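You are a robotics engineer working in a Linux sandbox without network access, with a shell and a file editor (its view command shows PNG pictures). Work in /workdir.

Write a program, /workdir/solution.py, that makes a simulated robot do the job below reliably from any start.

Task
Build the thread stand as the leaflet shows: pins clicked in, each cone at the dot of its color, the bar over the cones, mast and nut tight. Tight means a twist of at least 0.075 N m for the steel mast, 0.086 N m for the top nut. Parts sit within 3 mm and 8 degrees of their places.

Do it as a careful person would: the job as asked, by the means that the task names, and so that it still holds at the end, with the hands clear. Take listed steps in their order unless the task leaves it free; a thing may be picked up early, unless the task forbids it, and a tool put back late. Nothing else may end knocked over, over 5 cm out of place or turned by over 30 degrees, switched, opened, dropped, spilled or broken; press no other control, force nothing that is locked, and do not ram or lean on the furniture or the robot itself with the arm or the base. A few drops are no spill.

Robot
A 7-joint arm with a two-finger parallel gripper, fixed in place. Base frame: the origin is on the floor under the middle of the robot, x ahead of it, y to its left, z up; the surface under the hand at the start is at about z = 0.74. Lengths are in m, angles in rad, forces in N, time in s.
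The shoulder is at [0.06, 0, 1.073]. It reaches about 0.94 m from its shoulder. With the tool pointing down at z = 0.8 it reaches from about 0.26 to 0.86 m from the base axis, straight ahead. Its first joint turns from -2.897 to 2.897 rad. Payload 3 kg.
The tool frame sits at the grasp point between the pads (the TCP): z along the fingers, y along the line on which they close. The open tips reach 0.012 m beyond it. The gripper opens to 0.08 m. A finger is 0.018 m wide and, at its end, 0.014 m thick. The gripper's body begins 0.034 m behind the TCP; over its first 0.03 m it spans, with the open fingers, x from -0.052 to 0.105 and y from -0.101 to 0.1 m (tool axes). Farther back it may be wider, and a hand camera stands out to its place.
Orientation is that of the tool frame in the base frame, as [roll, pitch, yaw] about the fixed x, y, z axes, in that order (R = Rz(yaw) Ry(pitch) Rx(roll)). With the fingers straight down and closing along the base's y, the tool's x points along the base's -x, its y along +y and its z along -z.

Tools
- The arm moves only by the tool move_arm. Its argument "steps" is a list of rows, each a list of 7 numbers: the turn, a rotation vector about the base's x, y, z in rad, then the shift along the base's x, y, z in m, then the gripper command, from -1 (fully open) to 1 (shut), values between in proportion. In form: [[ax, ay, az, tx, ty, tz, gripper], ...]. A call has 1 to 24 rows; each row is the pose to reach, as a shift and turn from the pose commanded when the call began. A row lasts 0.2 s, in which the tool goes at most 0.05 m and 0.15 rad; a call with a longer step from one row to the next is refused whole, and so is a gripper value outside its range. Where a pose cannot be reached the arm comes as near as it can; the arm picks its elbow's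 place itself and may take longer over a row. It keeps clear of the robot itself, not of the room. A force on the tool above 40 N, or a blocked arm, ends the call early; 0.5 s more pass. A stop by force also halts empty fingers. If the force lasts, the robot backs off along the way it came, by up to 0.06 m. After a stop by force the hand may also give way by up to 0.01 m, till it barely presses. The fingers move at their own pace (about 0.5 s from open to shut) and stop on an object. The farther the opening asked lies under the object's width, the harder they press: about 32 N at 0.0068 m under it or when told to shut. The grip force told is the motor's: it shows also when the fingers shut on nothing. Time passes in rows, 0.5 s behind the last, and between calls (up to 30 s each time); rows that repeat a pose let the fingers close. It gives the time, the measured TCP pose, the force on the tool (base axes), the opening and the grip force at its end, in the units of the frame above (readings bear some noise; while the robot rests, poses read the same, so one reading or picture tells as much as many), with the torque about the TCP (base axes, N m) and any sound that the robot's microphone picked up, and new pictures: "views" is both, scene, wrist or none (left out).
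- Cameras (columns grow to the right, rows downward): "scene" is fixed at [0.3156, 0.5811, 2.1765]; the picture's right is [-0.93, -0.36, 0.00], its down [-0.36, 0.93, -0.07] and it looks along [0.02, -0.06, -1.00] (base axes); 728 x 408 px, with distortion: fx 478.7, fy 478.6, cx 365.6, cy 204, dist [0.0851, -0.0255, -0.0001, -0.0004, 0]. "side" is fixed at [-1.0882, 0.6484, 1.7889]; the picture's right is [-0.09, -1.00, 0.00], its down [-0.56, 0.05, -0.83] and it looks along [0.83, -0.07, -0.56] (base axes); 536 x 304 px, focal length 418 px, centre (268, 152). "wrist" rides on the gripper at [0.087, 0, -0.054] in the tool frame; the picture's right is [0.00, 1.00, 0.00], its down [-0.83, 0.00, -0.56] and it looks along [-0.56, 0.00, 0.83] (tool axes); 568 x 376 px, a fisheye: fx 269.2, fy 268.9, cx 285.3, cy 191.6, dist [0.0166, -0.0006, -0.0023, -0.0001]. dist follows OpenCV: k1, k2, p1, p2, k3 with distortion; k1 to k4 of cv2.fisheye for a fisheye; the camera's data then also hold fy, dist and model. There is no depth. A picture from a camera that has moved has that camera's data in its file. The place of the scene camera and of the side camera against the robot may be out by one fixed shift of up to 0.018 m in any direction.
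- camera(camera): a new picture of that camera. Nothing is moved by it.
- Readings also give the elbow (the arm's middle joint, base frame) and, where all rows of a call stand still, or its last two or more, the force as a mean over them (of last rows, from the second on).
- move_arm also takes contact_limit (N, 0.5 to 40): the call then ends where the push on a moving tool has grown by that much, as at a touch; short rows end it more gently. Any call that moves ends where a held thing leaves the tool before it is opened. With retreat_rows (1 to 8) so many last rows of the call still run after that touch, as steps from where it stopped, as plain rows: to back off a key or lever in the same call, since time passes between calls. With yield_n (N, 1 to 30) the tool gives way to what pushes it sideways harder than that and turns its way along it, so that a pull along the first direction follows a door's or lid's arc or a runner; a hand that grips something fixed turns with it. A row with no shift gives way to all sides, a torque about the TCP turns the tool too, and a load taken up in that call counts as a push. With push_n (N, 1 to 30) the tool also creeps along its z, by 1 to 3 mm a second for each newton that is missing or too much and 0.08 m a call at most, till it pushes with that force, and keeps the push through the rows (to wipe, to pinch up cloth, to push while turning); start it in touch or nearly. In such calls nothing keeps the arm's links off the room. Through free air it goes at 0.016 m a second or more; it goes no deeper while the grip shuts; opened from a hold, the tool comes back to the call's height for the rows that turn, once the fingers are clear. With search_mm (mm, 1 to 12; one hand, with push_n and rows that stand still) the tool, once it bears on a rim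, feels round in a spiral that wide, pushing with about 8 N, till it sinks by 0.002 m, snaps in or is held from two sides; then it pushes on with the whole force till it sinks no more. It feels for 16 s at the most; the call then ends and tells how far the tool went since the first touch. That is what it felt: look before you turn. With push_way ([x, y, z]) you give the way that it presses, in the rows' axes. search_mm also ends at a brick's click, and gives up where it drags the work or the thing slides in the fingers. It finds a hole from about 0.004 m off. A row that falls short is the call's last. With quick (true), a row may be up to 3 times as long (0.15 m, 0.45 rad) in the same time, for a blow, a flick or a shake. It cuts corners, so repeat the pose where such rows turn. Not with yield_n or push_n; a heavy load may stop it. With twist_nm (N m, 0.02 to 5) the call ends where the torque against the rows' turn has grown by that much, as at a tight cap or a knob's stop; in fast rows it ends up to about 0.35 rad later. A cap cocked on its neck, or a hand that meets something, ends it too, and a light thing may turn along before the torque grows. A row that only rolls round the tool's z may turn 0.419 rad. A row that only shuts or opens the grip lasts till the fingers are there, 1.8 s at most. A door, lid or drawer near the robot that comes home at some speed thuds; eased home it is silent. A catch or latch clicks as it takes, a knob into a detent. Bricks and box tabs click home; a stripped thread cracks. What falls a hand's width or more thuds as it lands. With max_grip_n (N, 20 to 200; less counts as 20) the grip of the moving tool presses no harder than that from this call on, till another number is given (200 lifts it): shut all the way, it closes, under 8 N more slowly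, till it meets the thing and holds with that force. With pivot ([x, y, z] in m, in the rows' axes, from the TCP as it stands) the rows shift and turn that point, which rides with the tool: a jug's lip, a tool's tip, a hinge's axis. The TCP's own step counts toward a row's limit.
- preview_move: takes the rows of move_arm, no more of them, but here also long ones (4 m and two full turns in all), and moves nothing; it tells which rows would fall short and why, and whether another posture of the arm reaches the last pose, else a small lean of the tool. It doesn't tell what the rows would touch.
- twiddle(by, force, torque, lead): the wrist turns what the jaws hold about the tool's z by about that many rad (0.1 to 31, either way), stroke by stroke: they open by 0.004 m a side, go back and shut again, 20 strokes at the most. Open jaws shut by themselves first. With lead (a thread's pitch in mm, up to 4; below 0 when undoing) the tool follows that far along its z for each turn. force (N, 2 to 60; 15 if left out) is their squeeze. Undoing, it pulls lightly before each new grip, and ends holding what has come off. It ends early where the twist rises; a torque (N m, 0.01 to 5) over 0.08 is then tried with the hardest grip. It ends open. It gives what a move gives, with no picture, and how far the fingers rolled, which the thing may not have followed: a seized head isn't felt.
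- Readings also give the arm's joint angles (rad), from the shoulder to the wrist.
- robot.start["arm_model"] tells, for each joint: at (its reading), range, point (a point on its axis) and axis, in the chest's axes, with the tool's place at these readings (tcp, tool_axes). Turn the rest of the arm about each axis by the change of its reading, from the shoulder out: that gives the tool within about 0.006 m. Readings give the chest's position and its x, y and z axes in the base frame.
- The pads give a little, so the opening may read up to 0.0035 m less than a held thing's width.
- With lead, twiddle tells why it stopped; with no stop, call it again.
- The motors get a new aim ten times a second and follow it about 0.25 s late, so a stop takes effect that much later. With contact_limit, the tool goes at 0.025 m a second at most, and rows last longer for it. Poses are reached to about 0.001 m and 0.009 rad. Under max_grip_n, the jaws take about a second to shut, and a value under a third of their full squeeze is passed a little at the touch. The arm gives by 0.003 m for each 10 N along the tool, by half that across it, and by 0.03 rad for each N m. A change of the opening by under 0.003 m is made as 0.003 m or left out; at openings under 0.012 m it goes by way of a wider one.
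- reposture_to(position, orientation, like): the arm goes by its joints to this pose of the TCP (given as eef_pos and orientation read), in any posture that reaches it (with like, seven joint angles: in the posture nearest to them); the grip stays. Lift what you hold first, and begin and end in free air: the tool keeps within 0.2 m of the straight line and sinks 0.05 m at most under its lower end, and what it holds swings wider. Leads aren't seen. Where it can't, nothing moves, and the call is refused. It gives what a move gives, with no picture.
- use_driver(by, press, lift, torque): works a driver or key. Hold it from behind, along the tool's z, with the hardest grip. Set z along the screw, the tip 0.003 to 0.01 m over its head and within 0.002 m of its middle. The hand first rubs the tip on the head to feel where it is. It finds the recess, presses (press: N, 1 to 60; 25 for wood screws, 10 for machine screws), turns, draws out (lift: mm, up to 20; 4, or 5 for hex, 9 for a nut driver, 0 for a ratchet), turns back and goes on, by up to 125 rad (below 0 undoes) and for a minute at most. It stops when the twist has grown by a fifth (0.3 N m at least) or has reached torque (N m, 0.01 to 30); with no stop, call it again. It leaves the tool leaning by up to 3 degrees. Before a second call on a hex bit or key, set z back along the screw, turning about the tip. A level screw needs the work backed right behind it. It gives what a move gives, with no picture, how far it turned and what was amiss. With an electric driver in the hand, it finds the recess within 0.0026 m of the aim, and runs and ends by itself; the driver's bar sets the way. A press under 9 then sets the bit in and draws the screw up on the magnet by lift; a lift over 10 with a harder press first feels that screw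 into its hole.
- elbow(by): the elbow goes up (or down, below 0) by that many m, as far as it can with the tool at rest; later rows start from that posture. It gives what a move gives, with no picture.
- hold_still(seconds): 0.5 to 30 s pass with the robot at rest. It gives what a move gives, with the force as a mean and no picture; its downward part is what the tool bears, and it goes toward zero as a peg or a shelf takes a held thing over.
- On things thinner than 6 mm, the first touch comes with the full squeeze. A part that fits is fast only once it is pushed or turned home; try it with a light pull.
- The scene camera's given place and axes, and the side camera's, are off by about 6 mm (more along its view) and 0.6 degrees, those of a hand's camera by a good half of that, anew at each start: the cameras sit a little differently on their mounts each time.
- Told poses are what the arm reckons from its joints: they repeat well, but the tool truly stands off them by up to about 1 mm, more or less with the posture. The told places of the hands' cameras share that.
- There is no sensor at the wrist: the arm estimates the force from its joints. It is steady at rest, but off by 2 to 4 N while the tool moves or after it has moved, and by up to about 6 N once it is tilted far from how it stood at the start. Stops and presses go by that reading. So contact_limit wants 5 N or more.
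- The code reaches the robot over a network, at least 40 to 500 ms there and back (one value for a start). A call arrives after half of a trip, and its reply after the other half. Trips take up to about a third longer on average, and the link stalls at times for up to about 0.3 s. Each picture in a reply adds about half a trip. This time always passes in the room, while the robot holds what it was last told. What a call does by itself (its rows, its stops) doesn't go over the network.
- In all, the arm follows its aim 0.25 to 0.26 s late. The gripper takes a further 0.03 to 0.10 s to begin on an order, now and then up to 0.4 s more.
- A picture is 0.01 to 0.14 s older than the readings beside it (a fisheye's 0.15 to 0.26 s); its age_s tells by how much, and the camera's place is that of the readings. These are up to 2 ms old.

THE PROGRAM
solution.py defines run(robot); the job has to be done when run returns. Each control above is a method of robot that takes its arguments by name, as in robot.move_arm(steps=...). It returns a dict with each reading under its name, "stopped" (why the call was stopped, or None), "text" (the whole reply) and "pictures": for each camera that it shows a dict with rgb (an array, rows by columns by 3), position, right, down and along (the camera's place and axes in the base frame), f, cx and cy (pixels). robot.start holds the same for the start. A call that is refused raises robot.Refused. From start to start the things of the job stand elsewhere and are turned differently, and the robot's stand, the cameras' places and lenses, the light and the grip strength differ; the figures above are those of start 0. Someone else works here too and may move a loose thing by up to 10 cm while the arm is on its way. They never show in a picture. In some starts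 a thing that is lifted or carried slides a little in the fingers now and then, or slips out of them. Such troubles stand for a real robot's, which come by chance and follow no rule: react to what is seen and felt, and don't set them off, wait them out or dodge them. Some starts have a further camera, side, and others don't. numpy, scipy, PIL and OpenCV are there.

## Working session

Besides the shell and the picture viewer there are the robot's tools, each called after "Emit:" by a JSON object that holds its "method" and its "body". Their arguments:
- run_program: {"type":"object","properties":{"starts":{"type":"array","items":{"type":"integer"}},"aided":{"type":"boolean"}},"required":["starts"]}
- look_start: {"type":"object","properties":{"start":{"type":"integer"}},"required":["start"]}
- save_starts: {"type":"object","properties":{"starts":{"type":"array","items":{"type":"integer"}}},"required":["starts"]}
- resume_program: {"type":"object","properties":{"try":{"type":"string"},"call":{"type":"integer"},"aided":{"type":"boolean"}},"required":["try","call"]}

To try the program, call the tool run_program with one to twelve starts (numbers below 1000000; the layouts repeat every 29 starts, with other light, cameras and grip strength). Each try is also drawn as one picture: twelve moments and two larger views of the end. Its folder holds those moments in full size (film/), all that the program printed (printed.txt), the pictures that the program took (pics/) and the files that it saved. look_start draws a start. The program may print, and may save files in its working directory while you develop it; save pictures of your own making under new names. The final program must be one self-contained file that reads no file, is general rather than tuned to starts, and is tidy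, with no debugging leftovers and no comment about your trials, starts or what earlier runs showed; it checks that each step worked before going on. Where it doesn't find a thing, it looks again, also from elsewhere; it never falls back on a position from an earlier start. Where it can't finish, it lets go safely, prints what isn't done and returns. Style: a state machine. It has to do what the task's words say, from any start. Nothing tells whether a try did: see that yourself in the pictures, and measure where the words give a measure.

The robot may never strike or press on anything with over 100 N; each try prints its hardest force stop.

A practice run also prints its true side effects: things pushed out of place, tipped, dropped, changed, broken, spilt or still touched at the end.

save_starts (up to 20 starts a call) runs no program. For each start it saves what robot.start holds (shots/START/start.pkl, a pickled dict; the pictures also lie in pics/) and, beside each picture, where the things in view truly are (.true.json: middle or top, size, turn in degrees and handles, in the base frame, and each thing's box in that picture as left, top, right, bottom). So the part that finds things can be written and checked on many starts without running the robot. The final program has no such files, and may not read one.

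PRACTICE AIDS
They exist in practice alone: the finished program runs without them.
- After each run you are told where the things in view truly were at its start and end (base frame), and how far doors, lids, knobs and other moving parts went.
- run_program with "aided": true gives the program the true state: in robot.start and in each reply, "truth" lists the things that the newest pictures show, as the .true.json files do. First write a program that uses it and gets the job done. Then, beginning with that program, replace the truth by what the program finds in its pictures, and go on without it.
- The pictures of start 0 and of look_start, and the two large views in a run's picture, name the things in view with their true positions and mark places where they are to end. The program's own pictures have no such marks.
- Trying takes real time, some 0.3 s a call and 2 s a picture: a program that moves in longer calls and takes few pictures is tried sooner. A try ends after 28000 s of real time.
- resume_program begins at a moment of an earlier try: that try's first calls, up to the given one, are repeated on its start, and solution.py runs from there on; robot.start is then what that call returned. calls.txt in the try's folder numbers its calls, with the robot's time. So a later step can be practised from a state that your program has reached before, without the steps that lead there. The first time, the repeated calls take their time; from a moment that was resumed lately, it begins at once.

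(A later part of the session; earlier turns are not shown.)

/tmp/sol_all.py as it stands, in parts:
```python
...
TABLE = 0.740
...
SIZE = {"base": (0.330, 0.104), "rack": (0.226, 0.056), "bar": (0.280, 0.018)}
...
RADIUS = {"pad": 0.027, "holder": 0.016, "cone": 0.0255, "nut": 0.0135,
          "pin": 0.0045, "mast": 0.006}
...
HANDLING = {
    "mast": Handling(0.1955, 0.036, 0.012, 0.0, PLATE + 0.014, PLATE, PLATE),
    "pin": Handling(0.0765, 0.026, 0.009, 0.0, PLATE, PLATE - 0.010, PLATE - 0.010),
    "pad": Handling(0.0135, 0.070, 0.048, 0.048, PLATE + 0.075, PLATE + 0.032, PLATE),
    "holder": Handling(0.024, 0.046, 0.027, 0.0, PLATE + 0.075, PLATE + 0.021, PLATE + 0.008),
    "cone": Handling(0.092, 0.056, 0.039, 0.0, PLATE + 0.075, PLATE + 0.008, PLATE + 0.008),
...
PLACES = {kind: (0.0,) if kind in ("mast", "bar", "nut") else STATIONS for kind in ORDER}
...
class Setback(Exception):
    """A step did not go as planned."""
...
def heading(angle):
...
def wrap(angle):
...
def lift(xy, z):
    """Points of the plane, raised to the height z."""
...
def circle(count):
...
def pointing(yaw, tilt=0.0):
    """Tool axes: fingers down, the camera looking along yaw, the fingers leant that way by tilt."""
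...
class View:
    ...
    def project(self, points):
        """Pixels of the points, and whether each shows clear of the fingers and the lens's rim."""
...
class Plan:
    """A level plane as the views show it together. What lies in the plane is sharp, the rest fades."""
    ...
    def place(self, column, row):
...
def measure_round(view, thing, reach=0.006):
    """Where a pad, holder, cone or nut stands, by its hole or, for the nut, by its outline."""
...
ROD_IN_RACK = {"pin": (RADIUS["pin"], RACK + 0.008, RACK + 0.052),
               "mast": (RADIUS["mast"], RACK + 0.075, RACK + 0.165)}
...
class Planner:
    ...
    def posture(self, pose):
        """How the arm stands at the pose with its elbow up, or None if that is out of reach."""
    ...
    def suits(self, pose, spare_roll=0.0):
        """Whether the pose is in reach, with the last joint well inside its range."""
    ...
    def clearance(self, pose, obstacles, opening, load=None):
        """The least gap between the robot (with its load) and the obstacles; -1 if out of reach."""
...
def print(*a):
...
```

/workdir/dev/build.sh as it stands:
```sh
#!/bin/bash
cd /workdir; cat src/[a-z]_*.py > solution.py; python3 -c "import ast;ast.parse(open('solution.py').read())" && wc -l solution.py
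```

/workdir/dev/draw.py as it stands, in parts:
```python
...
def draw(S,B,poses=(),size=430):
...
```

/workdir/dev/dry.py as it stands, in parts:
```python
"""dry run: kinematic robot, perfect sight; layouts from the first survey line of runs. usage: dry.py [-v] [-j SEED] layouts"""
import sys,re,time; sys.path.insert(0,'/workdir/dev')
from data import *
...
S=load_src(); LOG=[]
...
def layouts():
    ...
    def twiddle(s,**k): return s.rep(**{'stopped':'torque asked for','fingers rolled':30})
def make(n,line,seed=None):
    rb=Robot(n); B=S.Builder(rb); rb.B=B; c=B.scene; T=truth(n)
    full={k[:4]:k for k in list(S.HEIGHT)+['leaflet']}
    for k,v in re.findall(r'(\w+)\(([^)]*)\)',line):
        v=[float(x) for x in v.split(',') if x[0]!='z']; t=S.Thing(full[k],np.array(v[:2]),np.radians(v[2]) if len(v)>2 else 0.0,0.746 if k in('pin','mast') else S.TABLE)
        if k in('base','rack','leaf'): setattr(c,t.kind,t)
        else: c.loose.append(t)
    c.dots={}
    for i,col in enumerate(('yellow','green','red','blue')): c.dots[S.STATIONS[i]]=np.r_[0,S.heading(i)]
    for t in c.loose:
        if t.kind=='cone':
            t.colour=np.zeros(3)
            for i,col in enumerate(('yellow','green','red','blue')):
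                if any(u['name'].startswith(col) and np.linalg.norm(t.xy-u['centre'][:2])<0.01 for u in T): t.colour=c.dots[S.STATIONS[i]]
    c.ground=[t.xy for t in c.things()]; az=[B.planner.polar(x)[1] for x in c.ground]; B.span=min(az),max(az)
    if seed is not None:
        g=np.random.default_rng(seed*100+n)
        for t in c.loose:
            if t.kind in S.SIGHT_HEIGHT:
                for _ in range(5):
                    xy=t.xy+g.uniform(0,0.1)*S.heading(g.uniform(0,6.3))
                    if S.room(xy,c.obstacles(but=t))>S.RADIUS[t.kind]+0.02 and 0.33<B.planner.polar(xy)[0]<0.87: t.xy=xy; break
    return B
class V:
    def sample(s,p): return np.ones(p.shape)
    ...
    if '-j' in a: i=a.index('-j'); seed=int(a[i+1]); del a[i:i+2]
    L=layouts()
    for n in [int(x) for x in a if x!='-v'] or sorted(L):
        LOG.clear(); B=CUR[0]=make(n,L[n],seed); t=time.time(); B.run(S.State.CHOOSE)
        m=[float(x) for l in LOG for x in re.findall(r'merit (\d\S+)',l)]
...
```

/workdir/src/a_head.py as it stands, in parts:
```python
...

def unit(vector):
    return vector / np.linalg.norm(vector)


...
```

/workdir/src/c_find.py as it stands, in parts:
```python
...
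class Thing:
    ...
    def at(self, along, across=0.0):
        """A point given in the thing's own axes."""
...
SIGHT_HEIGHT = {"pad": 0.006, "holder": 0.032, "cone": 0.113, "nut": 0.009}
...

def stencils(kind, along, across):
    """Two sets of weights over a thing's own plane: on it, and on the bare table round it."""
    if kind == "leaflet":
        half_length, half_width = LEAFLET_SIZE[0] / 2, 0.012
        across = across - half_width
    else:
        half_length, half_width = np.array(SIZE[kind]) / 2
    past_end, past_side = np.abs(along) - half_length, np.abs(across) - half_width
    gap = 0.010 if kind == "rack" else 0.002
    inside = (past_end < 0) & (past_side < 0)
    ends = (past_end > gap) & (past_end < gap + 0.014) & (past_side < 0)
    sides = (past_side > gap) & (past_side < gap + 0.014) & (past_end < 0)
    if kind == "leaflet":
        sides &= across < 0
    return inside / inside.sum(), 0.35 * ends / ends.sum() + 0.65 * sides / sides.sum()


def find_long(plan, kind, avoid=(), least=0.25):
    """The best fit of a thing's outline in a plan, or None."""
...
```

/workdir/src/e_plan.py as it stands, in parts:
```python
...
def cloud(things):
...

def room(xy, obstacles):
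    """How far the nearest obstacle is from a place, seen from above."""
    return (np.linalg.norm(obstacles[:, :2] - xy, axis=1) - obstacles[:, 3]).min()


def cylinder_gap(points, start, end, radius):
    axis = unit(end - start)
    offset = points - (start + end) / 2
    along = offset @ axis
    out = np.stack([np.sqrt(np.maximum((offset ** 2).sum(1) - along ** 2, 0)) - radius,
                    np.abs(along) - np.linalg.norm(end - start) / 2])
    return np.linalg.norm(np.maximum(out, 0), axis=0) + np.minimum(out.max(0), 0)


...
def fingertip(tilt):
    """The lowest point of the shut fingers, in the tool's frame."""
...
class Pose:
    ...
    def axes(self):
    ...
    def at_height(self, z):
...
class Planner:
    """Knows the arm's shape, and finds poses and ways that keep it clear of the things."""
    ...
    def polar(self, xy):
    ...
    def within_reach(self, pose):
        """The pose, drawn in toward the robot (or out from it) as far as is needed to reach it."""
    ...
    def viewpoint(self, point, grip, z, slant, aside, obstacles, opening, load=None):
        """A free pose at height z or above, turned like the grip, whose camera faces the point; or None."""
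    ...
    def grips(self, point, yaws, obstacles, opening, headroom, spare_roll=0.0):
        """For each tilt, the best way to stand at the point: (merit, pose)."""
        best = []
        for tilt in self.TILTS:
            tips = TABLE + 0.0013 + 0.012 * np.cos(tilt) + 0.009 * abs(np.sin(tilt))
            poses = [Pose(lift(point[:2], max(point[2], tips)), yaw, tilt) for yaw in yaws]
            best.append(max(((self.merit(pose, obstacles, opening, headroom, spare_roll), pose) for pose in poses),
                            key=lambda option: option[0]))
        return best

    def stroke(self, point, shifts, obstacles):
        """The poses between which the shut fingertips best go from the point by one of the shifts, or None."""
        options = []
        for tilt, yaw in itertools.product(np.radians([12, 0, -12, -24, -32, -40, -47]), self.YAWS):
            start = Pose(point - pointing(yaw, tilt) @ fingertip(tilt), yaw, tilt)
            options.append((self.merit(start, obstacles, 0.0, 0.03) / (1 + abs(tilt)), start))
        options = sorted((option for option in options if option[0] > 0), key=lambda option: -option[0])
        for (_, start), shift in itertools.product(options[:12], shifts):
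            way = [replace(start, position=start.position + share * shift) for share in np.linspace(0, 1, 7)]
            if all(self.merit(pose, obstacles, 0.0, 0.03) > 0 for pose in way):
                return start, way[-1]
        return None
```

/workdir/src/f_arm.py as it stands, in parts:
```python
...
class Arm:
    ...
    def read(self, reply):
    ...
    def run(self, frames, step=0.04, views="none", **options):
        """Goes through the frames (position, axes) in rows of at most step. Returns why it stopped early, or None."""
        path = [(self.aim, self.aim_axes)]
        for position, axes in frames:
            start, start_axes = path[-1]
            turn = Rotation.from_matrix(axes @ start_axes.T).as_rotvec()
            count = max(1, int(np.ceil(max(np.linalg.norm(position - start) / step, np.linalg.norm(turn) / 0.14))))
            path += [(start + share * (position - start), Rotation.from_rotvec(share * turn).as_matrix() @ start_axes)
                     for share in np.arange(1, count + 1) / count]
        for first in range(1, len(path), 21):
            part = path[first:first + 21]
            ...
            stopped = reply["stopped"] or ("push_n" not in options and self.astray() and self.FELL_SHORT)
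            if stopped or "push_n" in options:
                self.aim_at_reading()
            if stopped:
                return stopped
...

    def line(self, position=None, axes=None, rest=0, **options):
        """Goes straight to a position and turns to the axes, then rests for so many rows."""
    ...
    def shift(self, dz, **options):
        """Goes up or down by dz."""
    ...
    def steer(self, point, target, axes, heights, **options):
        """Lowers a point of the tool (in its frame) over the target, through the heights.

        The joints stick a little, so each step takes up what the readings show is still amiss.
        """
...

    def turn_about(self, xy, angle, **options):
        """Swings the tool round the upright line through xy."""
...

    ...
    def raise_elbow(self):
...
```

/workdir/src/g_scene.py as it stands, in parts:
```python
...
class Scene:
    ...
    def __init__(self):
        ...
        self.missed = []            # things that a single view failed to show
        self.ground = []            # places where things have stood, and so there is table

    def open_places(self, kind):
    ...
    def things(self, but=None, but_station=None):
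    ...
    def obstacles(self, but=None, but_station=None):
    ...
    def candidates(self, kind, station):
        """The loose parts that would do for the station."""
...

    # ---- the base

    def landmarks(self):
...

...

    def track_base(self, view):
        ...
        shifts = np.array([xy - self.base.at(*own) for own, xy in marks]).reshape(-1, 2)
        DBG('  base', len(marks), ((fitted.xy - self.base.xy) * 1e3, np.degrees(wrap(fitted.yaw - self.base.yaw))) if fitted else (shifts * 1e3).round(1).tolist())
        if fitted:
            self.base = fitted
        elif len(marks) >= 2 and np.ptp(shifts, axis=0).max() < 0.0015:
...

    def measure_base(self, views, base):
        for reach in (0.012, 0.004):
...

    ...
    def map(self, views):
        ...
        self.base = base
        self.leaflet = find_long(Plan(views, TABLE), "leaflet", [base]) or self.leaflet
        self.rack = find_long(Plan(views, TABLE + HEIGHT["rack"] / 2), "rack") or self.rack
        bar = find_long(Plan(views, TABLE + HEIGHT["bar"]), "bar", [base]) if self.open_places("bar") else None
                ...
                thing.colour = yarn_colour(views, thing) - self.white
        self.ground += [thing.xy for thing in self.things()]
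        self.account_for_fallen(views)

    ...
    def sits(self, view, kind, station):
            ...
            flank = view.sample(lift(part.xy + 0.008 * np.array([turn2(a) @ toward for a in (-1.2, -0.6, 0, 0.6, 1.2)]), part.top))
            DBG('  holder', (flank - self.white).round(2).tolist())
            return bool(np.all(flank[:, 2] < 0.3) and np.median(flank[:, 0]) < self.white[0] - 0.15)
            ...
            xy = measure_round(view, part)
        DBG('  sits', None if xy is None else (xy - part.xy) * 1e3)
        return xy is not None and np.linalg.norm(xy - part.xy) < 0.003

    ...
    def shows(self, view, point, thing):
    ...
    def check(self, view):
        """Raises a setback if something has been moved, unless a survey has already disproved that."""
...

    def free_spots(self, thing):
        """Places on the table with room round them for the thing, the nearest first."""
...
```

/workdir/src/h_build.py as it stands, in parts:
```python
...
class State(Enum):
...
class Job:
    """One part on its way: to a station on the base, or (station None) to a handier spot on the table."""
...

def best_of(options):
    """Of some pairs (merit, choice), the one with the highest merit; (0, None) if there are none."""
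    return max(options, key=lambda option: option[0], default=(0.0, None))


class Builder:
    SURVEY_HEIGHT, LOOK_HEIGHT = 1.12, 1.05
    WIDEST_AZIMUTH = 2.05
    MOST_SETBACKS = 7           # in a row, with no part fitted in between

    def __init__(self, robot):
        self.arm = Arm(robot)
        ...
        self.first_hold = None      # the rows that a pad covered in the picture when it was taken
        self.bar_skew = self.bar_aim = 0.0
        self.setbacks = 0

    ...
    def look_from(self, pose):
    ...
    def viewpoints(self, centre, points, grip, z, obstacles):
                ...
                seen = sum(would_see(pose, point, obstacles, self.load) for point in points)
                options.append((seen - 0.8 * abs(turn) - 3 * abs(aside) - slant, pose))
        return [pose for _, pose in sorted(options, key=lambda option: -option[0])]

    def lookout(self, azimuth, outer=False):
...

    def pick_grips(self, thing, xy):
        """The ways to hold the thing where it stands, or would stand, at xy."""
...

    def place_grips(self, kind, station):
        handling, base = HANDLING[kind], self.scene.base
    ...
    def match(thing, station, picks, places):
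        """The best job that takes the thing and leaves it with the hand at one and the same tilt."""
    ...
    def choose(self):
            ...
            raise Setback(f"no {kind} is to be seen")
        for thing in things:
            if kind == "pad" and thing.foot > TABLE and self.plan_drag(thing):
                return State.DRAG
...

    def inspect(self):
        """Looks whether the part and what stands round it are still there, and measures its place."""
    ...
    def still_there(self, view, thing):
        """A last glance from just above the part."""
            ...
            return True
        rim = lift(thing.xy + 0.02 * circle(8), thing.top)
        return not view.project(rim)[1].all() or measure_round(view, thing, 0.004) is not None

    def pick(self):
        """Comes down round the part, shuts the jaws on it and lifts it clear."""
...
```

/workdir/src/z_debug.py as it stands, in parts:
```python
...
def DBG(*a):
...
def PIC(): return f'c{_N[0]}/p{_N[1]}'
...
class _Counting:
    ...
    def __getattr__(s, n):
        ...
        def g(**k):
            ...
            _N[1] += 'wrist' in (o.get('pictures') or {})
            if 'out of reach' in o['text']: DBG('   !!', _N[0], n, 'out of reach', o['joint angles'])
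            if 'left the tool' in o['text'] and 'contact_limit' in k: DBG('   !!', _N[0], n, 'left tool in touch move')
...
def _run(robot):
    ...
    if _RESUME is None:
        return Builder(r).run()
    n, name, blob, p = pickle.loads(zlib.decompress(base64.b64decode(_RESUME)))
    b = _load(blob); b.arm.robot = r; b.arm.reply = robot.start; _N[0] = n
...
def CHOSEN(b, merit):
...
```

View /workdir/v/a.png

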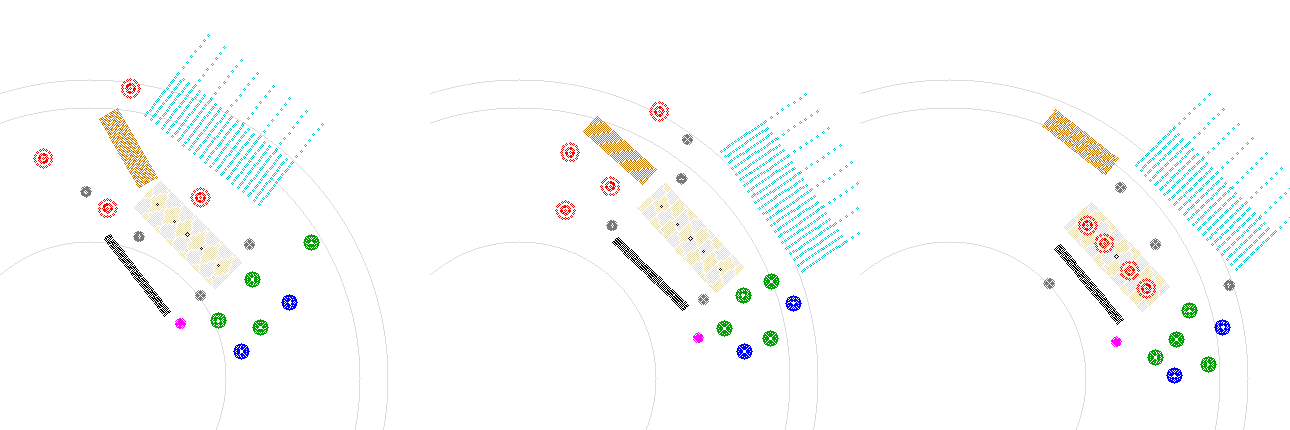

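```bash
cd /workdir; cat > /tmp/ed.py <<'E'
import re
def sub(f,a,b,n=1):
    p='/workdir/src/'+f; s=open(p).read(); assert s.count(a)>=1,(f,a); assert n==0 or s.count(a)==n,(f,a,s.count(a)); open(p,'w').write(s.replace(a,b))
def between(f,a,b,new):
    p='/workdir/src/'+f; s=open(p).read(); i=s.index(a); j=s.index(b,i) if b else len(s); open(p,'w').write(s[:i]+new+s[j:])
E
cp /tmp/ed.py dev/ed.py; cat > /tmp/e1.py <<'E'
import sys; sys.path.insert(0,'/workdir/dev')
from ed import *
# table outline
sub('c_find.py','def stencils(','''def table_outline(plan):
    """The corners of as much of the table top as the plan shows."""
    bare = (plan.seen & (np.abs(plan.colours[..., 1:]).max(-1) < 0.1)).astype(np.uint8)
    _, labels, stats, _ = cv2.connectedComponentsWithStats(cv2.morphologyEx(bare, cv2.MORPH_OPEN, np.ones((7, 7))))
    cells = np.argwhere(labels == 1 + stats[1:, cv2.CC_STAT_AREA].argmax())[:, ::-1]
    return cv2.convexHull((plan.corner + plan.cell * cells).astype(np.float32))


def stencils(''')
sub('g_scene.py','''        self.ground = []            # places where things have stood, and so there is table
''','''        self.outline = None         # of the table top
''')
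sub('g_scene.py','''        self.leaflet = find_long(Plan(views, TABLE), "leaflet", [base]) or self.leaflet
''','''        top = Plan(views, TABLE)
        self.outline = table_outline(top)
        self.leaflet = find_long(top, "leaflet", [base]) or self.leaflet
''')
sub('g_scene.py','''        self.ground += [thing.xy for thing in self.things()]
''','')
between('g_scene.py','    def free_spots',None,'''    def on_table(self, thing):
        corners = thing.at(np.array([-0.14, 0.14])) if thing.kind == "bar" else [thing.xy]
        return all(cv2.pointPolygonTest(self.outline, xy.tolist(), True) > 0.045 for xy in corners)

    def free_spots(self, thing):
        """The round thing as it would stand at each place with room round it, the nearest first."""
        steps, others = np.arange(-0.5, 0.5, 0.03), self.obstacles(but=thing)
        shifts = sorted(np.dstack(np.meshgrid(steps, steps)).reshape(-1, 2), key=np.linalg.norm)
        moved = [replace(thing, xy=thing.xy + shift) for shift in shifts]
        return [spot for spot in moved if self.on_table(spot) and room(spot, others) > 0.022]

    def slides(self, thing):
        """The flat thing as it would lie after each straight slide that meets nothing, the shortest first."""
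        others = self.obstacles(but=thing)
        walls = others[others[:, 2] > (TABLE if thing.foot == TABLE else thing.top + 0.004)]
        needed = min(0.003, room(thing, walls) - 0.0005)
        ways = list(circle(16))
        for length in np.arange(0.01, 0.125, 0.01):
            ways = [way for way in ways if room(replace(thing, xy=thing.xy + length * way), walls) > needed]
            moved = [replace(thing, xy=thing.xy + length * way, foot=TABLE) for way in ways]
            if round(100 * length) % 3 == 0:
                yield from (spot for spot in moved if self.on_table(spot) and room(spot, others) > 0.003)
''')
between('e_plan.py','def room(','def cylinder_gap','''def room(thing, obstacles):
    """The least gap between a round part or the bar and the obstacles, seen from above."""
    own = np.abs(thing.own(obstacles[:, :2]))
    if thing.kind == "bar":
        gaps = np.linalg.norm(np.maximum(own - np.array(SIZE["bar"]) / 2, 0), axis=1)
    else:
        gaps = np.linalg.norm(own, axis=1) - RADIUS[thing.kind]
    return (gaps - obstacles[:, 3]).min()


''')
between('e_plan.py','    def stroke(',None,'''    def touches(self, points, obstacles):
        """The best few poses that have the shut fingertips on one of the points, the first points preferred."""
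        options = []
        for (rank, point), tilt, yaw in itertools.product(enumerate(points), [np.radians(-48), *self.TILTS[::2]],
                                                          self.YAWS):
            pose = Pose(point - pointing(yaw, tilt) @ fingertip(tilt), yaw, tilt)
            options.append((self.merit(pose, obstacles, 0.0, 0.03) / (1 + 0.3 * abs(tilt) + 0.15 * rank), pose))
        return [pose for merit, pose in sorted(options, key=lambda option: -option[0])[:12] if merit > 0]

    def stroke(self, starts, shift, obstacles):
        """The two ends of a free, level stroke by the shift from one of the poses, or None."""
        for start in starts:
            way = [replace(start, position=start.position + lift(share * shift, 0.0)) for share in np.linspace(0, 1, 7)]
            if all(self.merit(pose, obstacles, 0.0, 0.03) > 0 for pose in way):
                return start, way[-1]
        return None
''')
# base tracking
between('g_scene.py','        if fitted:\n            self.base = fitted','    def measure_base','''        turn = wrap(fitted.yaw - self.base.yaw) if fitted else 0.0
        if abs(turn) > np.radians(1):
            self.base = fitted
        elif fitted or len(marks) >= 2 and np.ptp(shifts, axis=0).max() < 0.0015:
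            self.base = replace(self.base, xy=self.base.xy + np.median(shifts, 0), yaw=self.base.yaw + 0.2 * turn)
        else:
            return False
        return True

''')
sub('g_scene.py',"DBG('  base', len(marks), ((fitted.xy - self.base.xy) * 1e3, np.degrees(wrap(fitted.yaw - self.base.yaw))) if fitted else (shifts * 1e3).round(1).tolist())",
 "DBG('  base', len(marks), np.r_[(fitted.xy - self.base.xy) * 1e3, np.degrees(wrap(fitted.yaw - self.base.yaw))] if fitted else (shifts * 1e3).round(1).tolist())")
sub('g_scene.py',"DBG('  holder', (flank - self.white).round(2).tolist())","if np.isfinite(flank).all(): DBG('  holder', (flank - self.white)[:, 0], flank[:, 2])")
sub('g_scene.py',"DBG('  sits', None if xy is None else (xy - part.xy) * 1e3)","if xy is not None: DBG('  sits', (xy - part.xy) * 1e3)")
sub('g_scene.py','''    # ---- the base
''','''    def wanted(self, thing):
        """Whether the loose thing is one of the parts that go on the stand."""
        return any(thing in self.candidates(thing.kind, x) for x in self.open_places(thing.kind))

    # ---- the base
''')
# steer: one retry
between('f_arm.py','        The joints stick a little','    def turn_about','''        The joints stick a little, so each step takes up what the readings show is still amiss. The force
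        estimate jumps at times, so a stop counts only when it comes again at the same step.
        """
        for index, z in enumerate(heights):
            gain = 1.0 if index == 0 else 0.8
            for _ in range(2):
                turn = Rotation.from_matrix(axes @ self.axes.T).as_rotvec() * (gain if index < 2 else 0.0)
                turned = Rotation.from_rotvec(turn).as_matrix()
                error = lift(target, z) - (self.position + turned @ self.axes @ point)
                stopped = self.line(self.aim + error * [gain, gain, 1.0], turned @ self.aim_axes,
                                    step=0.015, rest=1, **options)
                if not stopped:
                    break
                DBG('   ** steer', index, PIC(), self.reply['ft_force'], stopped[:90])
            if stopped:
                return stopped
        return None

''')
sub('f_arm.py','''            if stopped or "push_n" in options:
''','''            if stopped == self.FELL_SHORT: DBG('   ** short', PIC(), (self.aim - self.position) * 1e3, Rotation.from_matrix(self.aim_axes @ self.axes.T).as_rotvec(), len(rows), reply['text'][:150].replace('\\n', ' '))
            if stopped or "push_n" in options:
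''')
sub('z_debug.py',"if 'out of reach' in o['text']: DBG","if 'out of reach' in o['text'] and n != 'elbow': DBG")
# choosing
between('h_build.py','    def pick_grips','    def place_grips','''    def pick_grips(self, thing, obstacles):
        """The ways to hold the thing where it stands."""
        handling = HANDLING[thing.kind]
        yaws = thing.yaw + np.array([0, np.pi]) if thing.kind == "bar" else Planner.YAWS
        return self.planner.grips(lift(thing.xy, thing.foot + handling.hold_at), yaws, obstacles, handling.opening, 0.04)

''')
between('h_build.py','        for thing in things:\n            if kind == "pad" and thing.foot > TABLE','    def inspect','''        picks = {thing: self.pick_grips(thing, scene.obstacles(but=thing)) for thing in things}
        places = {x: self.place_grips(kind, x) for x in stations}
        for thing in things:
            if kind == "pad" and thing.foot > TABLE:
                picks[thing] = []
                if self.plan_drag(thing, 0.0):
                    return State.DRAG
        jobs = {(thing, x): self.match(thing, x, picks[thing], places[x])
                for x in stations for thing in scene.candidates(kind, x)}
        pairings = itertools.permutations(things + [None] * (len(stations) - len(things)), len(stations))
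        chosen = max(([jobs[pair] for pair in zip(pairing, stations) if pair in jobs] for pairing in pairings),
                     key=lambda chosen: sum(np.log(1 + 1000 * merit) for merit, _ in chosen))
        merit, self.job = next((option for option in chosen if option[0] > self.FAIR), best_of(chosen))
        if merit <= self.FAIR and kind not in ROD_IN_RACK:
            for thing in things:
                ease = best_of(picks[thing])[0]
                ends = [places[x] for x in stations if (thing, x) in jobs]
                if self.plan_relay(thing, picks[thing], ends, merit) or self.plan_clearing(thing, ease):
                    return State.INSPECT
                if self.plan_drag(thing, ease):
                    return State.DRAG
        if merit == 0:
            raise Setback(f"the hand has no room to take a {kind} to its place")
        CHOSEN(self, merit)
        return State.INSPECT

    def moves(self, thing, picks):
        """Ways to stand a round thing at a handy spot: the job, its merit, and the grips at that spot."""
        others = self.scene.obstacles(but=thing)
        spots = [spot for spot in self.scene.free_spots(thing) if 0.52 < self.planner.polar(spot.xy)[0] < 0.76]
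        for spot in spots[::max(1, len(spots) // 25)]:
            grips = self.pick_grips(spot, others)
            merit, job = self.match(thing, None, picks, grips)
            if merit > 0:
                yield job, merit, grips

    def plan_relay(self, thing, picks, ends, to_beat):
        """Plans to set the thing down at a spot where it can be taken anew, with the hand at another tilt."""
        ease = best_of(picks)[0]
        if thing.kind == "bar" or ease < to_beat + 0.15 or max(best_of(places)[0] for places in ends) < to_beat + 0.2:
            return False
        for job, merit, grips in self.moves(thing, picks):
            onward = max(self.match(thing, None, grips, places)[0] for places in ends)
            if merit > 0.5 * ease and onward > max(to_beat + 0.1, self.FAIR):
                self.job = job
                CHOSEN(self, merit)
                return True
        return False

    def plan_clearing(self, thing, ease):
        """Plans to move another part of the stand away, if that makes room for the hand at the thing."""
        for other in self.scene.loose:
            if (ease > 0.6 or other is thing or other.kind not in SIGHT_HEIGHT or not self.scene.wanted(other)
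                    or np.linalg.norm(other.xy - thing.xy) > 0.25):
                continue
            rest = cloud([standing for standing in self.scene.things(but=thing) if standing is not other])
            if best_of(self.pick_grips(thing, rest))[0] < ease + 0.25:
                continue
            for job, merit, grips in self.moves(other, self.pick_grips(other, self.scene.obstacles(but=other))):
                if merit > self.FAIR and best_of(grips)[0] > 0.7 and np.linalg.norm(job.place.position[:2] - thing.xy) > 0.3:
                    self.job = job
                    CHOSEN(self, merit)
                    return True
        return False

    def plan_drag(self, thing, ease):
        """Plans to slide a flat part with the fingertips to where the hand has more room for it."""
        if thing.kind not in ("pad", "bar", "nut") or ease > 0.5:
            return False
        others = self.scene.obstacles(but=thing)
        inward = -heading(self.planner.polar(thing.xy)[1])
        points = [lift(thing.xy + inset * inward, thing.top)
                  for inset in ((0.009, 0.014, 0.019) if thing.kind == "pad" else (0.0,))]
        starts, best = self.planner.touches(points, others), (ease + 0.2, None)
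        for spot in self.scene.slides(thing):
            stroke = self.planner.stroke(starts, spot.xy - thing.xy, others)
            if stroke:
                best = best_of([best, (best_of(self.pick_grips(spot, others))[0], stroke)])
            if best[0] > 0.75:
                break
        if best[1]:
            self.job = Job(thing, None, *best[1])
            CHOSEN(self, -best[0])
        return bool(best[1])

    # ---- states: fetching a part

    def drag(self):
        """Puts the fingertips on a flat part and slides it along."""
        arm, thing, start, end = self.arm, self.job.thing, self.job.pick, self.job.place
        arm.opening = 0.0
        view = self.look_from(self.viewpoint(lift(thing.xy, thing.top), start, self.LOOK_HEIGHT, 0.3))
        self.scene.check(view)
        arm.raise_elbow()
        self.scene.loose.remove(thing)
        view = self.look_from(self.planner.within_reach(start.at_height(start.position[2] + 0.028)))
        if not self.still_there(view, thing):
            raise Setback(f"the {thing.kind} is no longer where it was")
        arm.steer(np.zeros(3), start.position[:2], start.axes, start.position[2] + np.array([0.018, 0.01]), contact_limit=7)
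        for _ in range(3):
            arm.shift(start.position[2] - 0.012 - arm.position[2], step=0.002, contact_limit=5)
            DBG('  touch', (arm.position - start.position) * 1e3, arm.reply['ft_force'], arm.reply['stopped'])
            if arm.position[2] < start.position[2] + 0.003:
                break
        arm.shift(-0.002, rest=1)
        DBG('  press', (arm.position - start.position) * 1e3, arm.reply['ft_force'])
        arm.line(arm.aim + end.position - start.position, step=0.005, contact_limit=20, views="wrist")
        DBG('  dragged', (arm.position - end.position) * 1e3, arm.reply['stopped'], arm.reply['ft_force'], PIC())
        arm.shift(0.03, step=0.01)
        self.setbacks += 1
        return State.RECOVER

''')
sub('h_build.py','''    MOST_SETBACKS = 7 ''','''    FAIR = 0.25                 # the merit of a job that needs no preparing
    MOST_SETBACKS = 7 ''')
between('h_build.py','        rim = lift(thing.xy + 0.02 * circle(8), thing.top)','    def pick(','''        if thing.kind in ("nut", "pad"):
            redness = view.sample(lift(thing.xy + (RADIUS[thing.kind] - 0.006) * circle(12), thing.top))[:, 2]
            DBG('  redness', np.nanmin(redness), np.isfinite(redness).sum())
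            return (redness < 0.3).sum() <= 1
        rim = lift(thing.xy + 0.014 * circle(8), thing.top)
        return not view.project(rim)[1].all() or measure_round(view, thing, 0.004) is not None

''')
E
python3 /tmp/e1.py && dev/build.sh
python3 - <<'E'
import re
p='/workdir/dev/dry.py'; s=open(p).read()
s=s.replace("c.ground=[t.xy for t in c.things()]; az=[B.planner.polar(x)[1] for x in c.ground]; B.span=min(az),max(az)",
"G=np.array([t.xy for t in c.things()]); az=[B.planner.polar(x)[1] for x in G]; B.span=min(az),max(az); G=np.r_[G,[c.loose[0].at(-0.14),c.loose[0].at(0.14)]]; c.outline=cv2.convexHull((G[:,None]+0.085*S.circle(8)).reshape(-1,2).astype(np.float32))")
s=s.replace("if S.room(xy,c.obstacles(but=t))>S.RADIUS[t.kind]+0.02 and","if S.room(S.replace(t,xy=xy),c.obstacles(but=t))>0.02 and c.on_table(S.replace(t,xy=xy)) and").replace("if t.kind in S.SIGHT_HEIGHT:\n                for _","if t.kind not in S.ROD_IN_RACK:\n                for _")
s=s.replace("def make(n,line,seed=None):","def make(n,line,seed=None,kind=None):").replace("    return B\nclass V","""    for k in S.ORDER if kind else ():
        if k==kind: break
        for x in S.PLACES[k]:
            t=c.candidates(k,x)[0]; c.loose.remove(t); c.fitted.append((k,x))
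    return B
class V""")
s=s.replace("    L=layouts()\n    for n in","    kind=None\n    if '-k' in a: i=a.index('-k'); kind=a[i+1]; del a[i:i+2]\n    L=layouts()\n    for n in").replace("make(n,L[n],seed);","make(n,L[n],seed,kind);")
s=s.replace("re.findall(r'merit (\\d\\S+)',l)]","re.findall(r'merit (\\d\\S+)',l)] or [0]")
open(p,'w').write(s)
E
(timeout 500 python3 dev/dry.py -k pad 0 11 > /tmp/d1.txt 2>&1 &  timeout 500 python3 dev/dry.py -k holder 2 > /tmp/d2.txt 2>&1; timeout 200 python3 dev/dry.py -k bar 9 27 >> /tmp/d2.txt 2>&1; wait); cat /tmp/d1.txt /tmp/d2.txt
```

```text
1963 solution.py
0 robot 428s cpu 35s least merit 0.59 >>> Not done: 1 x pad, 4 x holder, 4 x cone, 1 x bar, 1 x nut
     == pad 0.125 from [-0.07  0.64] r 0.65 tilt 0 merit 0.87 rel 18 -> -36  >>> choose: the hand has no room to take a pad to its place
11 robot 702s cpu 67s least merit 0.30 >>> The stand is built.
     == pad None from [0.47 0.78] r 0.88 tilt -35 merit -0.75 rel 148 -> 148 [0.45 0.73]
2 robot 397s cpu 35s least merit 0.63 >>> Not done: 1 x holder, 4 x cone, 1 x bar, 1 x nut
     == holder 0.125 from [0.66 0.39] r 0.71 tilt -25 merit 0.68 rel -63 -> -52  >>> choose: the hand has no room to take a holder to its place
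9 robot 150s cpu 5s least merit 0.70 >>> The stand is built.
     == bar None from [0.46 0.27] r 0.48 tilt -8 merit -0.94 rel -14 -> -19 [0.39 0.27]
27 robot 159s cpu 4s least merit 0.75 >>> The stand is built.
     == bar None from [0.43 0.3 ] r 0.48 tilt -8 merit -0.83 rel -9 -> -11 [0.4 0.3]
```

```bash
cd /workdir; cat > /tmp/t5.py <<'E'
import sys; sys.path.insert(0,'/workdir/dev')
from dry import *
L=layouts()
B=make(0,L[0],None,'pad'); c=B.scene; P=B.planner
t=max(c.candidates('pad',0),key=lambda t:P.polar(t.xy)[0]); c.loose=[u for u in c.loose if u.kind!='pad' or u is t]
others=c.obstacles(but=t); az=P.polar(t.xy)[1]
starts=P.touches([S.lift(t.xy-i*S.heading(az),t.top) for i in (0.009,0.014,0.019)],others)
for s in starts: print('start',np.degrees([S.wrap(s.yaw-az),s.tilt]).round(),round(P.clearance(s,others,0)*1e3,1),round(P.posture(s).stretch,3))
for spot in c.slides(t):
    d=spot.xy-t.xy; st=P.stroke(starts,d,others)
    print(round(np.linalg.norm(d),2),round(np.degrees(S.wrap(np.arctan2(d[1],d[0])-az))),bool(st),round(S.best_of(B.pick_grips(spot,others))[0],2),end=' | ')
B=make(2,L[2],None,'holder'); c=B.scene
t=max(c.candidates('holder',0),key=lambda t:P.polar(t.xy)[0]); print()
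for o in c.things(but=t):
    if np.linalg.norm(o.xy-t.xy)<0.3:
        rest=S.cloud([u for u in c.things(but=t) if u is not o]); print(o.kind,o.xy,o in c.loose and c.wanted(o),np.round([m for m,_ in B.pick_grips(t,rest)],2))
rest=S.cloud([u for u in c.things(but=t) if not(u in c.loose and c.wanted(u))]); print('all',np.round([m for m,_ in B.pick_grips(t,rest)],2))
rest=S.cloud([u for u in c.things(but=t) if not(u in c.loose)]); print('all+spare',np.round([m for m,_ in B.pick_grips(t,rest)],2))
E
time python3 /tmp/t5.py 2>&1
```

```text
start [128. -48.] 5.1 0.705
start [128. -45.] 5.1 0.706
0.03 -82 False 0.0 | 0.03 -59 False 0.0 | 0.03 -37 False 0.0 | 0.03 -14 False 0.0 | 0.03 8 False 0.0 | 0.03 31 False 0.0 | 0.03 53 False 0.0 | 0.03 76 False 0.2 | 0.03 98 False 0.17 | 0.03 121 False 0.27 | 0.03 143 False 0.0 | 0.03 166 False 0.0 | 0.03 -172 False 0.0 | 0.03 -149 False 0.0 | 0.03 -127 False 0.0 | 0.03 -104 False 0.0 | 0.06 98 False 0.41 | 0.06 121 False 0.2 | 0.06 -172 False 0.0 | 0.09 121 False 0.35 | 0.12 121 False 0.49 | 
leaflet [0.75 0.47] False [0. 0. 0. 0. 0. 0. 0. 0. 0. 0. 0. 0. 0. 0. 0. 0. 0.]
cone [0.72 0.11] True [0. 0. 0. 0. 0. 0. 0. 0. 0. 0. 0. 0. 0. 0. 0. 0. 0.]
cone [0.76 0.2 ] True [0. 0. 0. 0. 0. 0. 0. 0. 0. 0. 0. 0. 0. 0. 0. 0. 0.]
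cone [0.81 0.04] True [0. 0. 0. 0. 0. 0. 0. 0. 0. 0. 0. 0. 0. 0. 0. 0. 0.]
cone [0.85 0.15] False [0.   0.   0.   0.   0.32 0.   0.   0.   0.   0.   0.   0.   0.   0.   0.   0.   0.3 ]
cone [0.66 0.06] True [0. 0. 0. 0. 0. 0. 0. 0. 0. 0. 0. 0. 0. 0. 0. 0. 0.]
holder [0.66 0.39] True [0. 0. 0. 0. 0. 0. 0. 0. 0. 0. 0. 0. 0. 0. 0. 0. 0.]
pin [0.58 0.31] False [0. 0. 0. 0. 0. 0. 0. 0. 0. 0. 0. 0. 0. 0. 0. 0. 0.]
pin [0.63 0.26] False [0. 0. 0. 0. 0. 0. 0. 0. 0. 0. 0. 0. 0. 0. 0. 0. 0.]
pad [0.58 0.31] False [0. 0. 0. 0. 0. 0. 0. 0. 0. 0. 0. 0. 0. 0. 0. 0. 0.]
pad [0.63 0.26] False [0. 0. 0. 0. 0. 0. 0. 0. 0. 0. 0. 0. 0. 0. 0. 0. 0.]
all [0. 0. 0. 0. 0. 0. 0. 0. 0. 0. 0. 0. 0. 0. 0. 0. 0.]
all+spare [0.49 0.   0.   0.63 0.55 0.   0.   0.   0.   0.   0.   0.   0.   0.   0.   0.   0.43]
real	0m6.545s
user	0m6.588s
sys	0m0.063s
```

```bash
cd /workdir; cat > /tmp/t6.py <<'E'
import sys; sys.path.insert(0,'/workdir/dev')
from dry import *
from draw import draw
L=layouts()
B=make(0,L[0],None,'pad'); c=B.scene; P=B.planner
t=max(c.candidates('pad',0),key=lambda t:P.polar(t.xy)[0]); c.loose=[u for u in c.loose if u.kind!='pad' or u is t]
others=c.obstacles(but=t); az=P.polar(t.xy)[1]
def touch(xy):
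    best=(-1,None)
    for tilt in np.radians([-52,-48,-44,-40,-36,-32,-28,-24,-20,-15,-10,0,10,15,20,25,30]):
        for yaw in np.radians(np.arange(0,360,6)):
            p=S.Pose(S.lift(xy,t.top)-S.pointing(yaw,tilt)@S.fingertip(tilt),yaw,tilt)
            if P.suits(p):
                g=P.clearance(p,others,0)
                if g>best[0]: best=(g,p)
    return best
for dr in (0,-0.01,-0.02,-0.03,-0.045):
    row=[]
    for dl in (-0.02,0,0.02,0.04,0.06):
        g,p=touch(t.xy+dr*S.heading(az)+dl*S.heading(az+np.pi/2))
        row.append(f'{g*1e3:4.0f}({np.degrees(S.wrap(p.yaw-az)):4.0f},{np.degrees(p.tilt):3.0f})')
    print(dr,' '.join(row))
g,p=touch(t.xy+0.02*S.heading(az+np.pi/2)-0.01*S.heading(az))
cv2.imwrite('v/a.png',draw(S,B,[p],900)[:500,:600])
E
time python3 /tmp/t6.py 2>&1
```

```text
0    2( 134,-40)    4( 134,-44)   10( 140,-36)   11( 146,-36)   18( 158,-28)
-0.01    3( 134,-36)    4( 128,-40)   10( 134,-32)   11( 146,-28)   14( 158,-24)
-0.02    3( 134,-28)    1( 122,-40)    6( 128,-32)    9( 140,-24)   12( 152,-20)
-0.03    1( 140,-24)    3( 128,-20)    7( 146,-15)    8( 134,-20)   12( 140,-20)
-0.045    3( 146,-20)    9( 140,-10)   12( 146,-10)    8( 152,-10)   12( 176,-10)
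real	0m9.289s
user	0m9.400s
sys	0m0.064s
```

View /workdir/v/a.png

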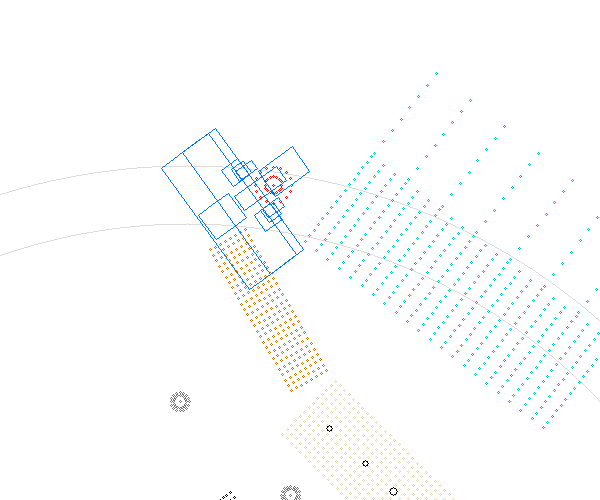

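```bash
cd /workdir; cat > /tmp/e2.py <<'E'
import sys; sys.path.insert(0,'/workdir/dev')
from ed import *
between('e_plan.py','    def touches(',None,'''    def touches(self, points, obstacles):
        """The best few poses that have the shut fingertips on one of the points."""
        options = []
        for point, tilt in itertools.product(points, self.TILTS):
            poses = [Pose(point - pointing(yaw, tilt) @ fingertip(tilt), yaw, tilt) for yaw in self.YAWS]
            options.append(best_of((self.merit(pose, obstacles, 0.0, 0.03) / (1 + 0.3 * abs(tilt)), pose)
                                   for pose in poses))
        return ranked(options)[:16]

    def stroke(self, starts, shift, obstacles, opening):
        """The two ends of a free, level stroke by the shift from one of the poses, or None."""
        for start in starts:
            way = [replace(start, position=start.position + lift(share * shift, 0.0)) for share in np.linspace(0, 1, 7)]
            if all(self.merit(pose, obstacles, opening, 0.03) > 0.2 for pose in way):
                return start, way[-1]
        return None
''')
sub('e_plan.py','''            best.append(max(((self.merit(pose, obstacles, opening, headroom, spare_roll), pose) for pose in poses),
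                            key=lambda option: option[0]))
''','''            best.append(best_of((self.merit(pose, obstacles, opening, headroom, spare_roll), pose) for pose in poses))
''')
between('h_build.py','def best_of(','class Builder','')
sub('a_head.py','def unit(','''def best_of(options):
    """Of some pairs (merit, choice), the one with the highest merit; (0, None) if there are none."""
    return max(options, key=lambda option: option[0], default=(0.0, None))


def ranked(options):
    """Of some pairs (merit, choice), the choices that have any merit, the best first."""
    return [choice for merit, choice in sorted(options, key=lambda option: -option[0]) if merit > 0]


def unit(''')
sub('h_build.py','''                options.append((seen - 0.8 * abs(turn) - 3 * abs(aside) - slant, pose))
        return [pose for _, pose in sorted(options, key=lambda option: -option[0])]
''','''                options.append((seen + 3 - 0.8 * abs(turn) - 3 * abs(aside) - slant, pose))
        return ranked(options)
''')
between('h_build.py','    def moves(','    # ---- states: fetching a part','''    def plan_relay(self, thing, picks, ends, to_beat):
        """Plans to set the thing down at a spot where it can be taken anew, with the hand at another tilt."""
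        ease = best_of(picks)[0]
        if thing.kind == "bar" or ease < to_beat + 0.15 or max(best_of(places)[0] for places in ends) < to_beat + 0.2:
            return False
        others = self.scene.obstacles(but=thing)
        spots = [spot for spot in self.scene.free_spots(thing) if 0.52 < self.planner.polar(spot.xy)[0] < 0.76]
        for spot in spots[:80:3]:
            grips = self.pick_grips(spot, others)
            merit, job = self.match(thing, None, picks, grips)
            onward = max(self.match(thing, None, grips, places)[0] for places in ends)
            if merit > 0.5 * ease and onward > max(to_beat + 0.1, self.FAIR):
                self.job = job
                CHOSEN(self, merit)
                return True
        return False

    def plan_slide(self, moved, starts, opening, longest, outcome, least):
        """Plans the straight move of a thing, by one of the poses, whose outcome is best and over least."""
        others, best = self.scene.obstacles(but=moved), (least, None)
        for spot in self.scene.slides(moved, longest):
            stroke = self.planner.stroke(starts, spot.xy - moved.xy, others, opening)
            if stroke:
                best = best_of([best, (outcome(spot), stroke)])
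            if best[0] > 0.75:
                break
        if best[1]:
            self.job = Job(moved, None, *best[1])
            CHOSEN(self, -best[0])
        return bool(best[1])

    def plan_clearing(self, thing, ease):
        """Plans to set a neighbour aside if that makes room for the hand; a spare cone by a little, and once."""
        scene = self.scene
        for other in scene.loose:
            shifted = any(np.linalg.norm(other.xy - xy) < 0.015 for xy in self.spares_shifted)
            if other is thing or other.kind not in SIGHT_HEIGHT or shifted or np.linalg.norm(other.xy - thing.xy) > 0.25:
                continue
            rest = [standing for standing in scene.things(but=thing) if standing is not other]

            def outcome(*spot):
                return best_of(self.pick_grips(thing, cloud([*rest, *spot])))[0]

            starts = ranked(self.pick_grips(other, scene.obstacles(but=other)))
            if outcome() > ease + 0.2 and self.plan_slide(other, starts, HANDLING[other.kind].opening,
                                                          0.12 if scene.wanted(other) else 0.03, outcome, ease + 0.15):
                if not scene.wanted(other):
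                    self.spares_shifted.append(self.job.place.position[:2])
                return True
        return False

    def plan_drag(self, thing, ease):
        """Plans to slide a flat part with the fingertips to where the hand has more room for it."""
        if thing.kind not in ("pad", "bar", "nut"):
            return False
        others = self.scene.obstacles(but=thing)
        points = thing.xy + (0.017 * circle(8) if thing.kind == "pad" else np.zeros((1, 2)))
        return self.plan_slide(thing, self.planner.touches(lift(points, thing.top), others), 0.0, 0.12,
                               lambda spot: best_of(self.pick_grips(spot, others))[0], ease + 0.2)

''')
sub('h_build.py','''                if self.plan_relay(thing, picks[thing], ends, merit) or self.plan_clearing(thing, ease):
                    return State.INSPECT
                if self.plan_drag(thing, ease):
                    return State.DRAG
''','''                if self.plan_relay(thing, picks[thing], ends, merit):
                    return State.INSPECT
                if ease < 0.5 and self.plan_drag(thing, ease):
                    return State.DRAG
                if ease < 0.5 and self.plan_clearing(thing, ease):
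                    return State.INSPECT
''')
sub('h_build.py','''        self.bar_skew = self.bar_aim = 0.0
''','''        self.spares_shifted = []    # where spare cones were put that stood in the way
        self.bar_skew = self.bar_aim = 0.0
''')
sub('g_scene.py','''    def slides(self, thing):
        """The flat thing as it would lie after''','''    def slides(self, thing, longest):
        """The thing as it would stand after''')
sub('g_scene.py','np.arange(0.01, 0.125, 0.01)','np.arange(0.01, longest + 0.005, 0.01)')
E
python3 /tmp/e2.py && dev/build.sh; (timeout 500 python3 dev/dry.py -k pad 0 11 > /tmp/d1.txt 2>&1 &  timeout 500 python3 dev/dry.py -k holder 2 > /tmp/d2.txt 2>&1; timeout 200 python3 dev/dry.py -k bar 9 27 >> /tmp/d2.txt 2>&1; wait); cat /tmp/d1.txt /tmp/d2.txt
```

```text
1971 solution.py
0 robot 764s cpu 74s least merit 0.38 >>> The stand is built.
     == pad None from [0.18 0.84] r 0.85 tilt -35 merit -0.49 rel 138 -> 129 [0.05 0.8 ]
     == pad None from [0.07 0.8 ] r 0.80 tilt 4 merit 0.45 rel 11 -> -53 [0.02 0.75]
11 robot 703s cpu 74s least merit 0.30 >>> The stand is built.
     == pad None from [0.47 0.78] r 0.88 tilt -40 merit -0.75 rel 148 -> 147 [0.44 0.74]
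2 robot 604s cpu 66s least merit 0.20 >>> The stand is built.
     == cone None from [0.85 0.15] r 0.81 tilt -25 merit -0.32 rel 129 -> 131 [0.83 0.13]
     == holder None from [0.87 0.27] r 0.86 tilt -25 merit 0.20 rel 172 -> -83 [0.67 0.4 ]
     == bar None from [0.47 0.27] r 0.49 tilt -8 merit -0.81 rel -4 -> -6 [0.43 0.27]
9 robot 150s cpu 6s least merit 0.70 >>> The stand is built.
     == bar None from [0.46 0.27] r 0.48 tilt -8 merit -0.94 rel -14 -> -19 [0.39 0.27]
27 robot 159s cpu 5s least merit 0.75 >>> The stand is built.
     == bar None from [0.43 0.3 ] r 0.48 tilt -8 merit -0.83 rel -9 -> -11 [0.4 0.3]
```

```bash
cd /workdir; cat > dev/brief.py <<'E'
# usage: brief.py RUNPREFIX... : the noteworthy lines of debug.txt
import sys,glob,re
for pre in sys.argv[1:]:
  for r in sorted(glob.glob(f'/workdir/runs/{pre}*')):
    print('---',r.split('/')[-1]); job=''; shown=False; last=''
    for l in open(r+'/debug.txt'):
        l=l.rstrip()
        if l.startswith('=='):
            job=l; shown=' None ' in l
            if shown: print(job[3:90])
            continue
        if 'held thing left' in l and 'pad' in job and l.strip().startswith('!!'): continue
        if re.match(r'\s*(>>>|!!|search|lost|\*\* (?!unwo)|touch|dragged|there False)',l) or 'skew' in l and abs(float(l.split()[-1]))>2.5:
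            if not shown and job: print(job[3:70]); shown=True
            if l!=last: print('  ',l.strip()[:125])
            last=l
E
```

```text
(no output)
```

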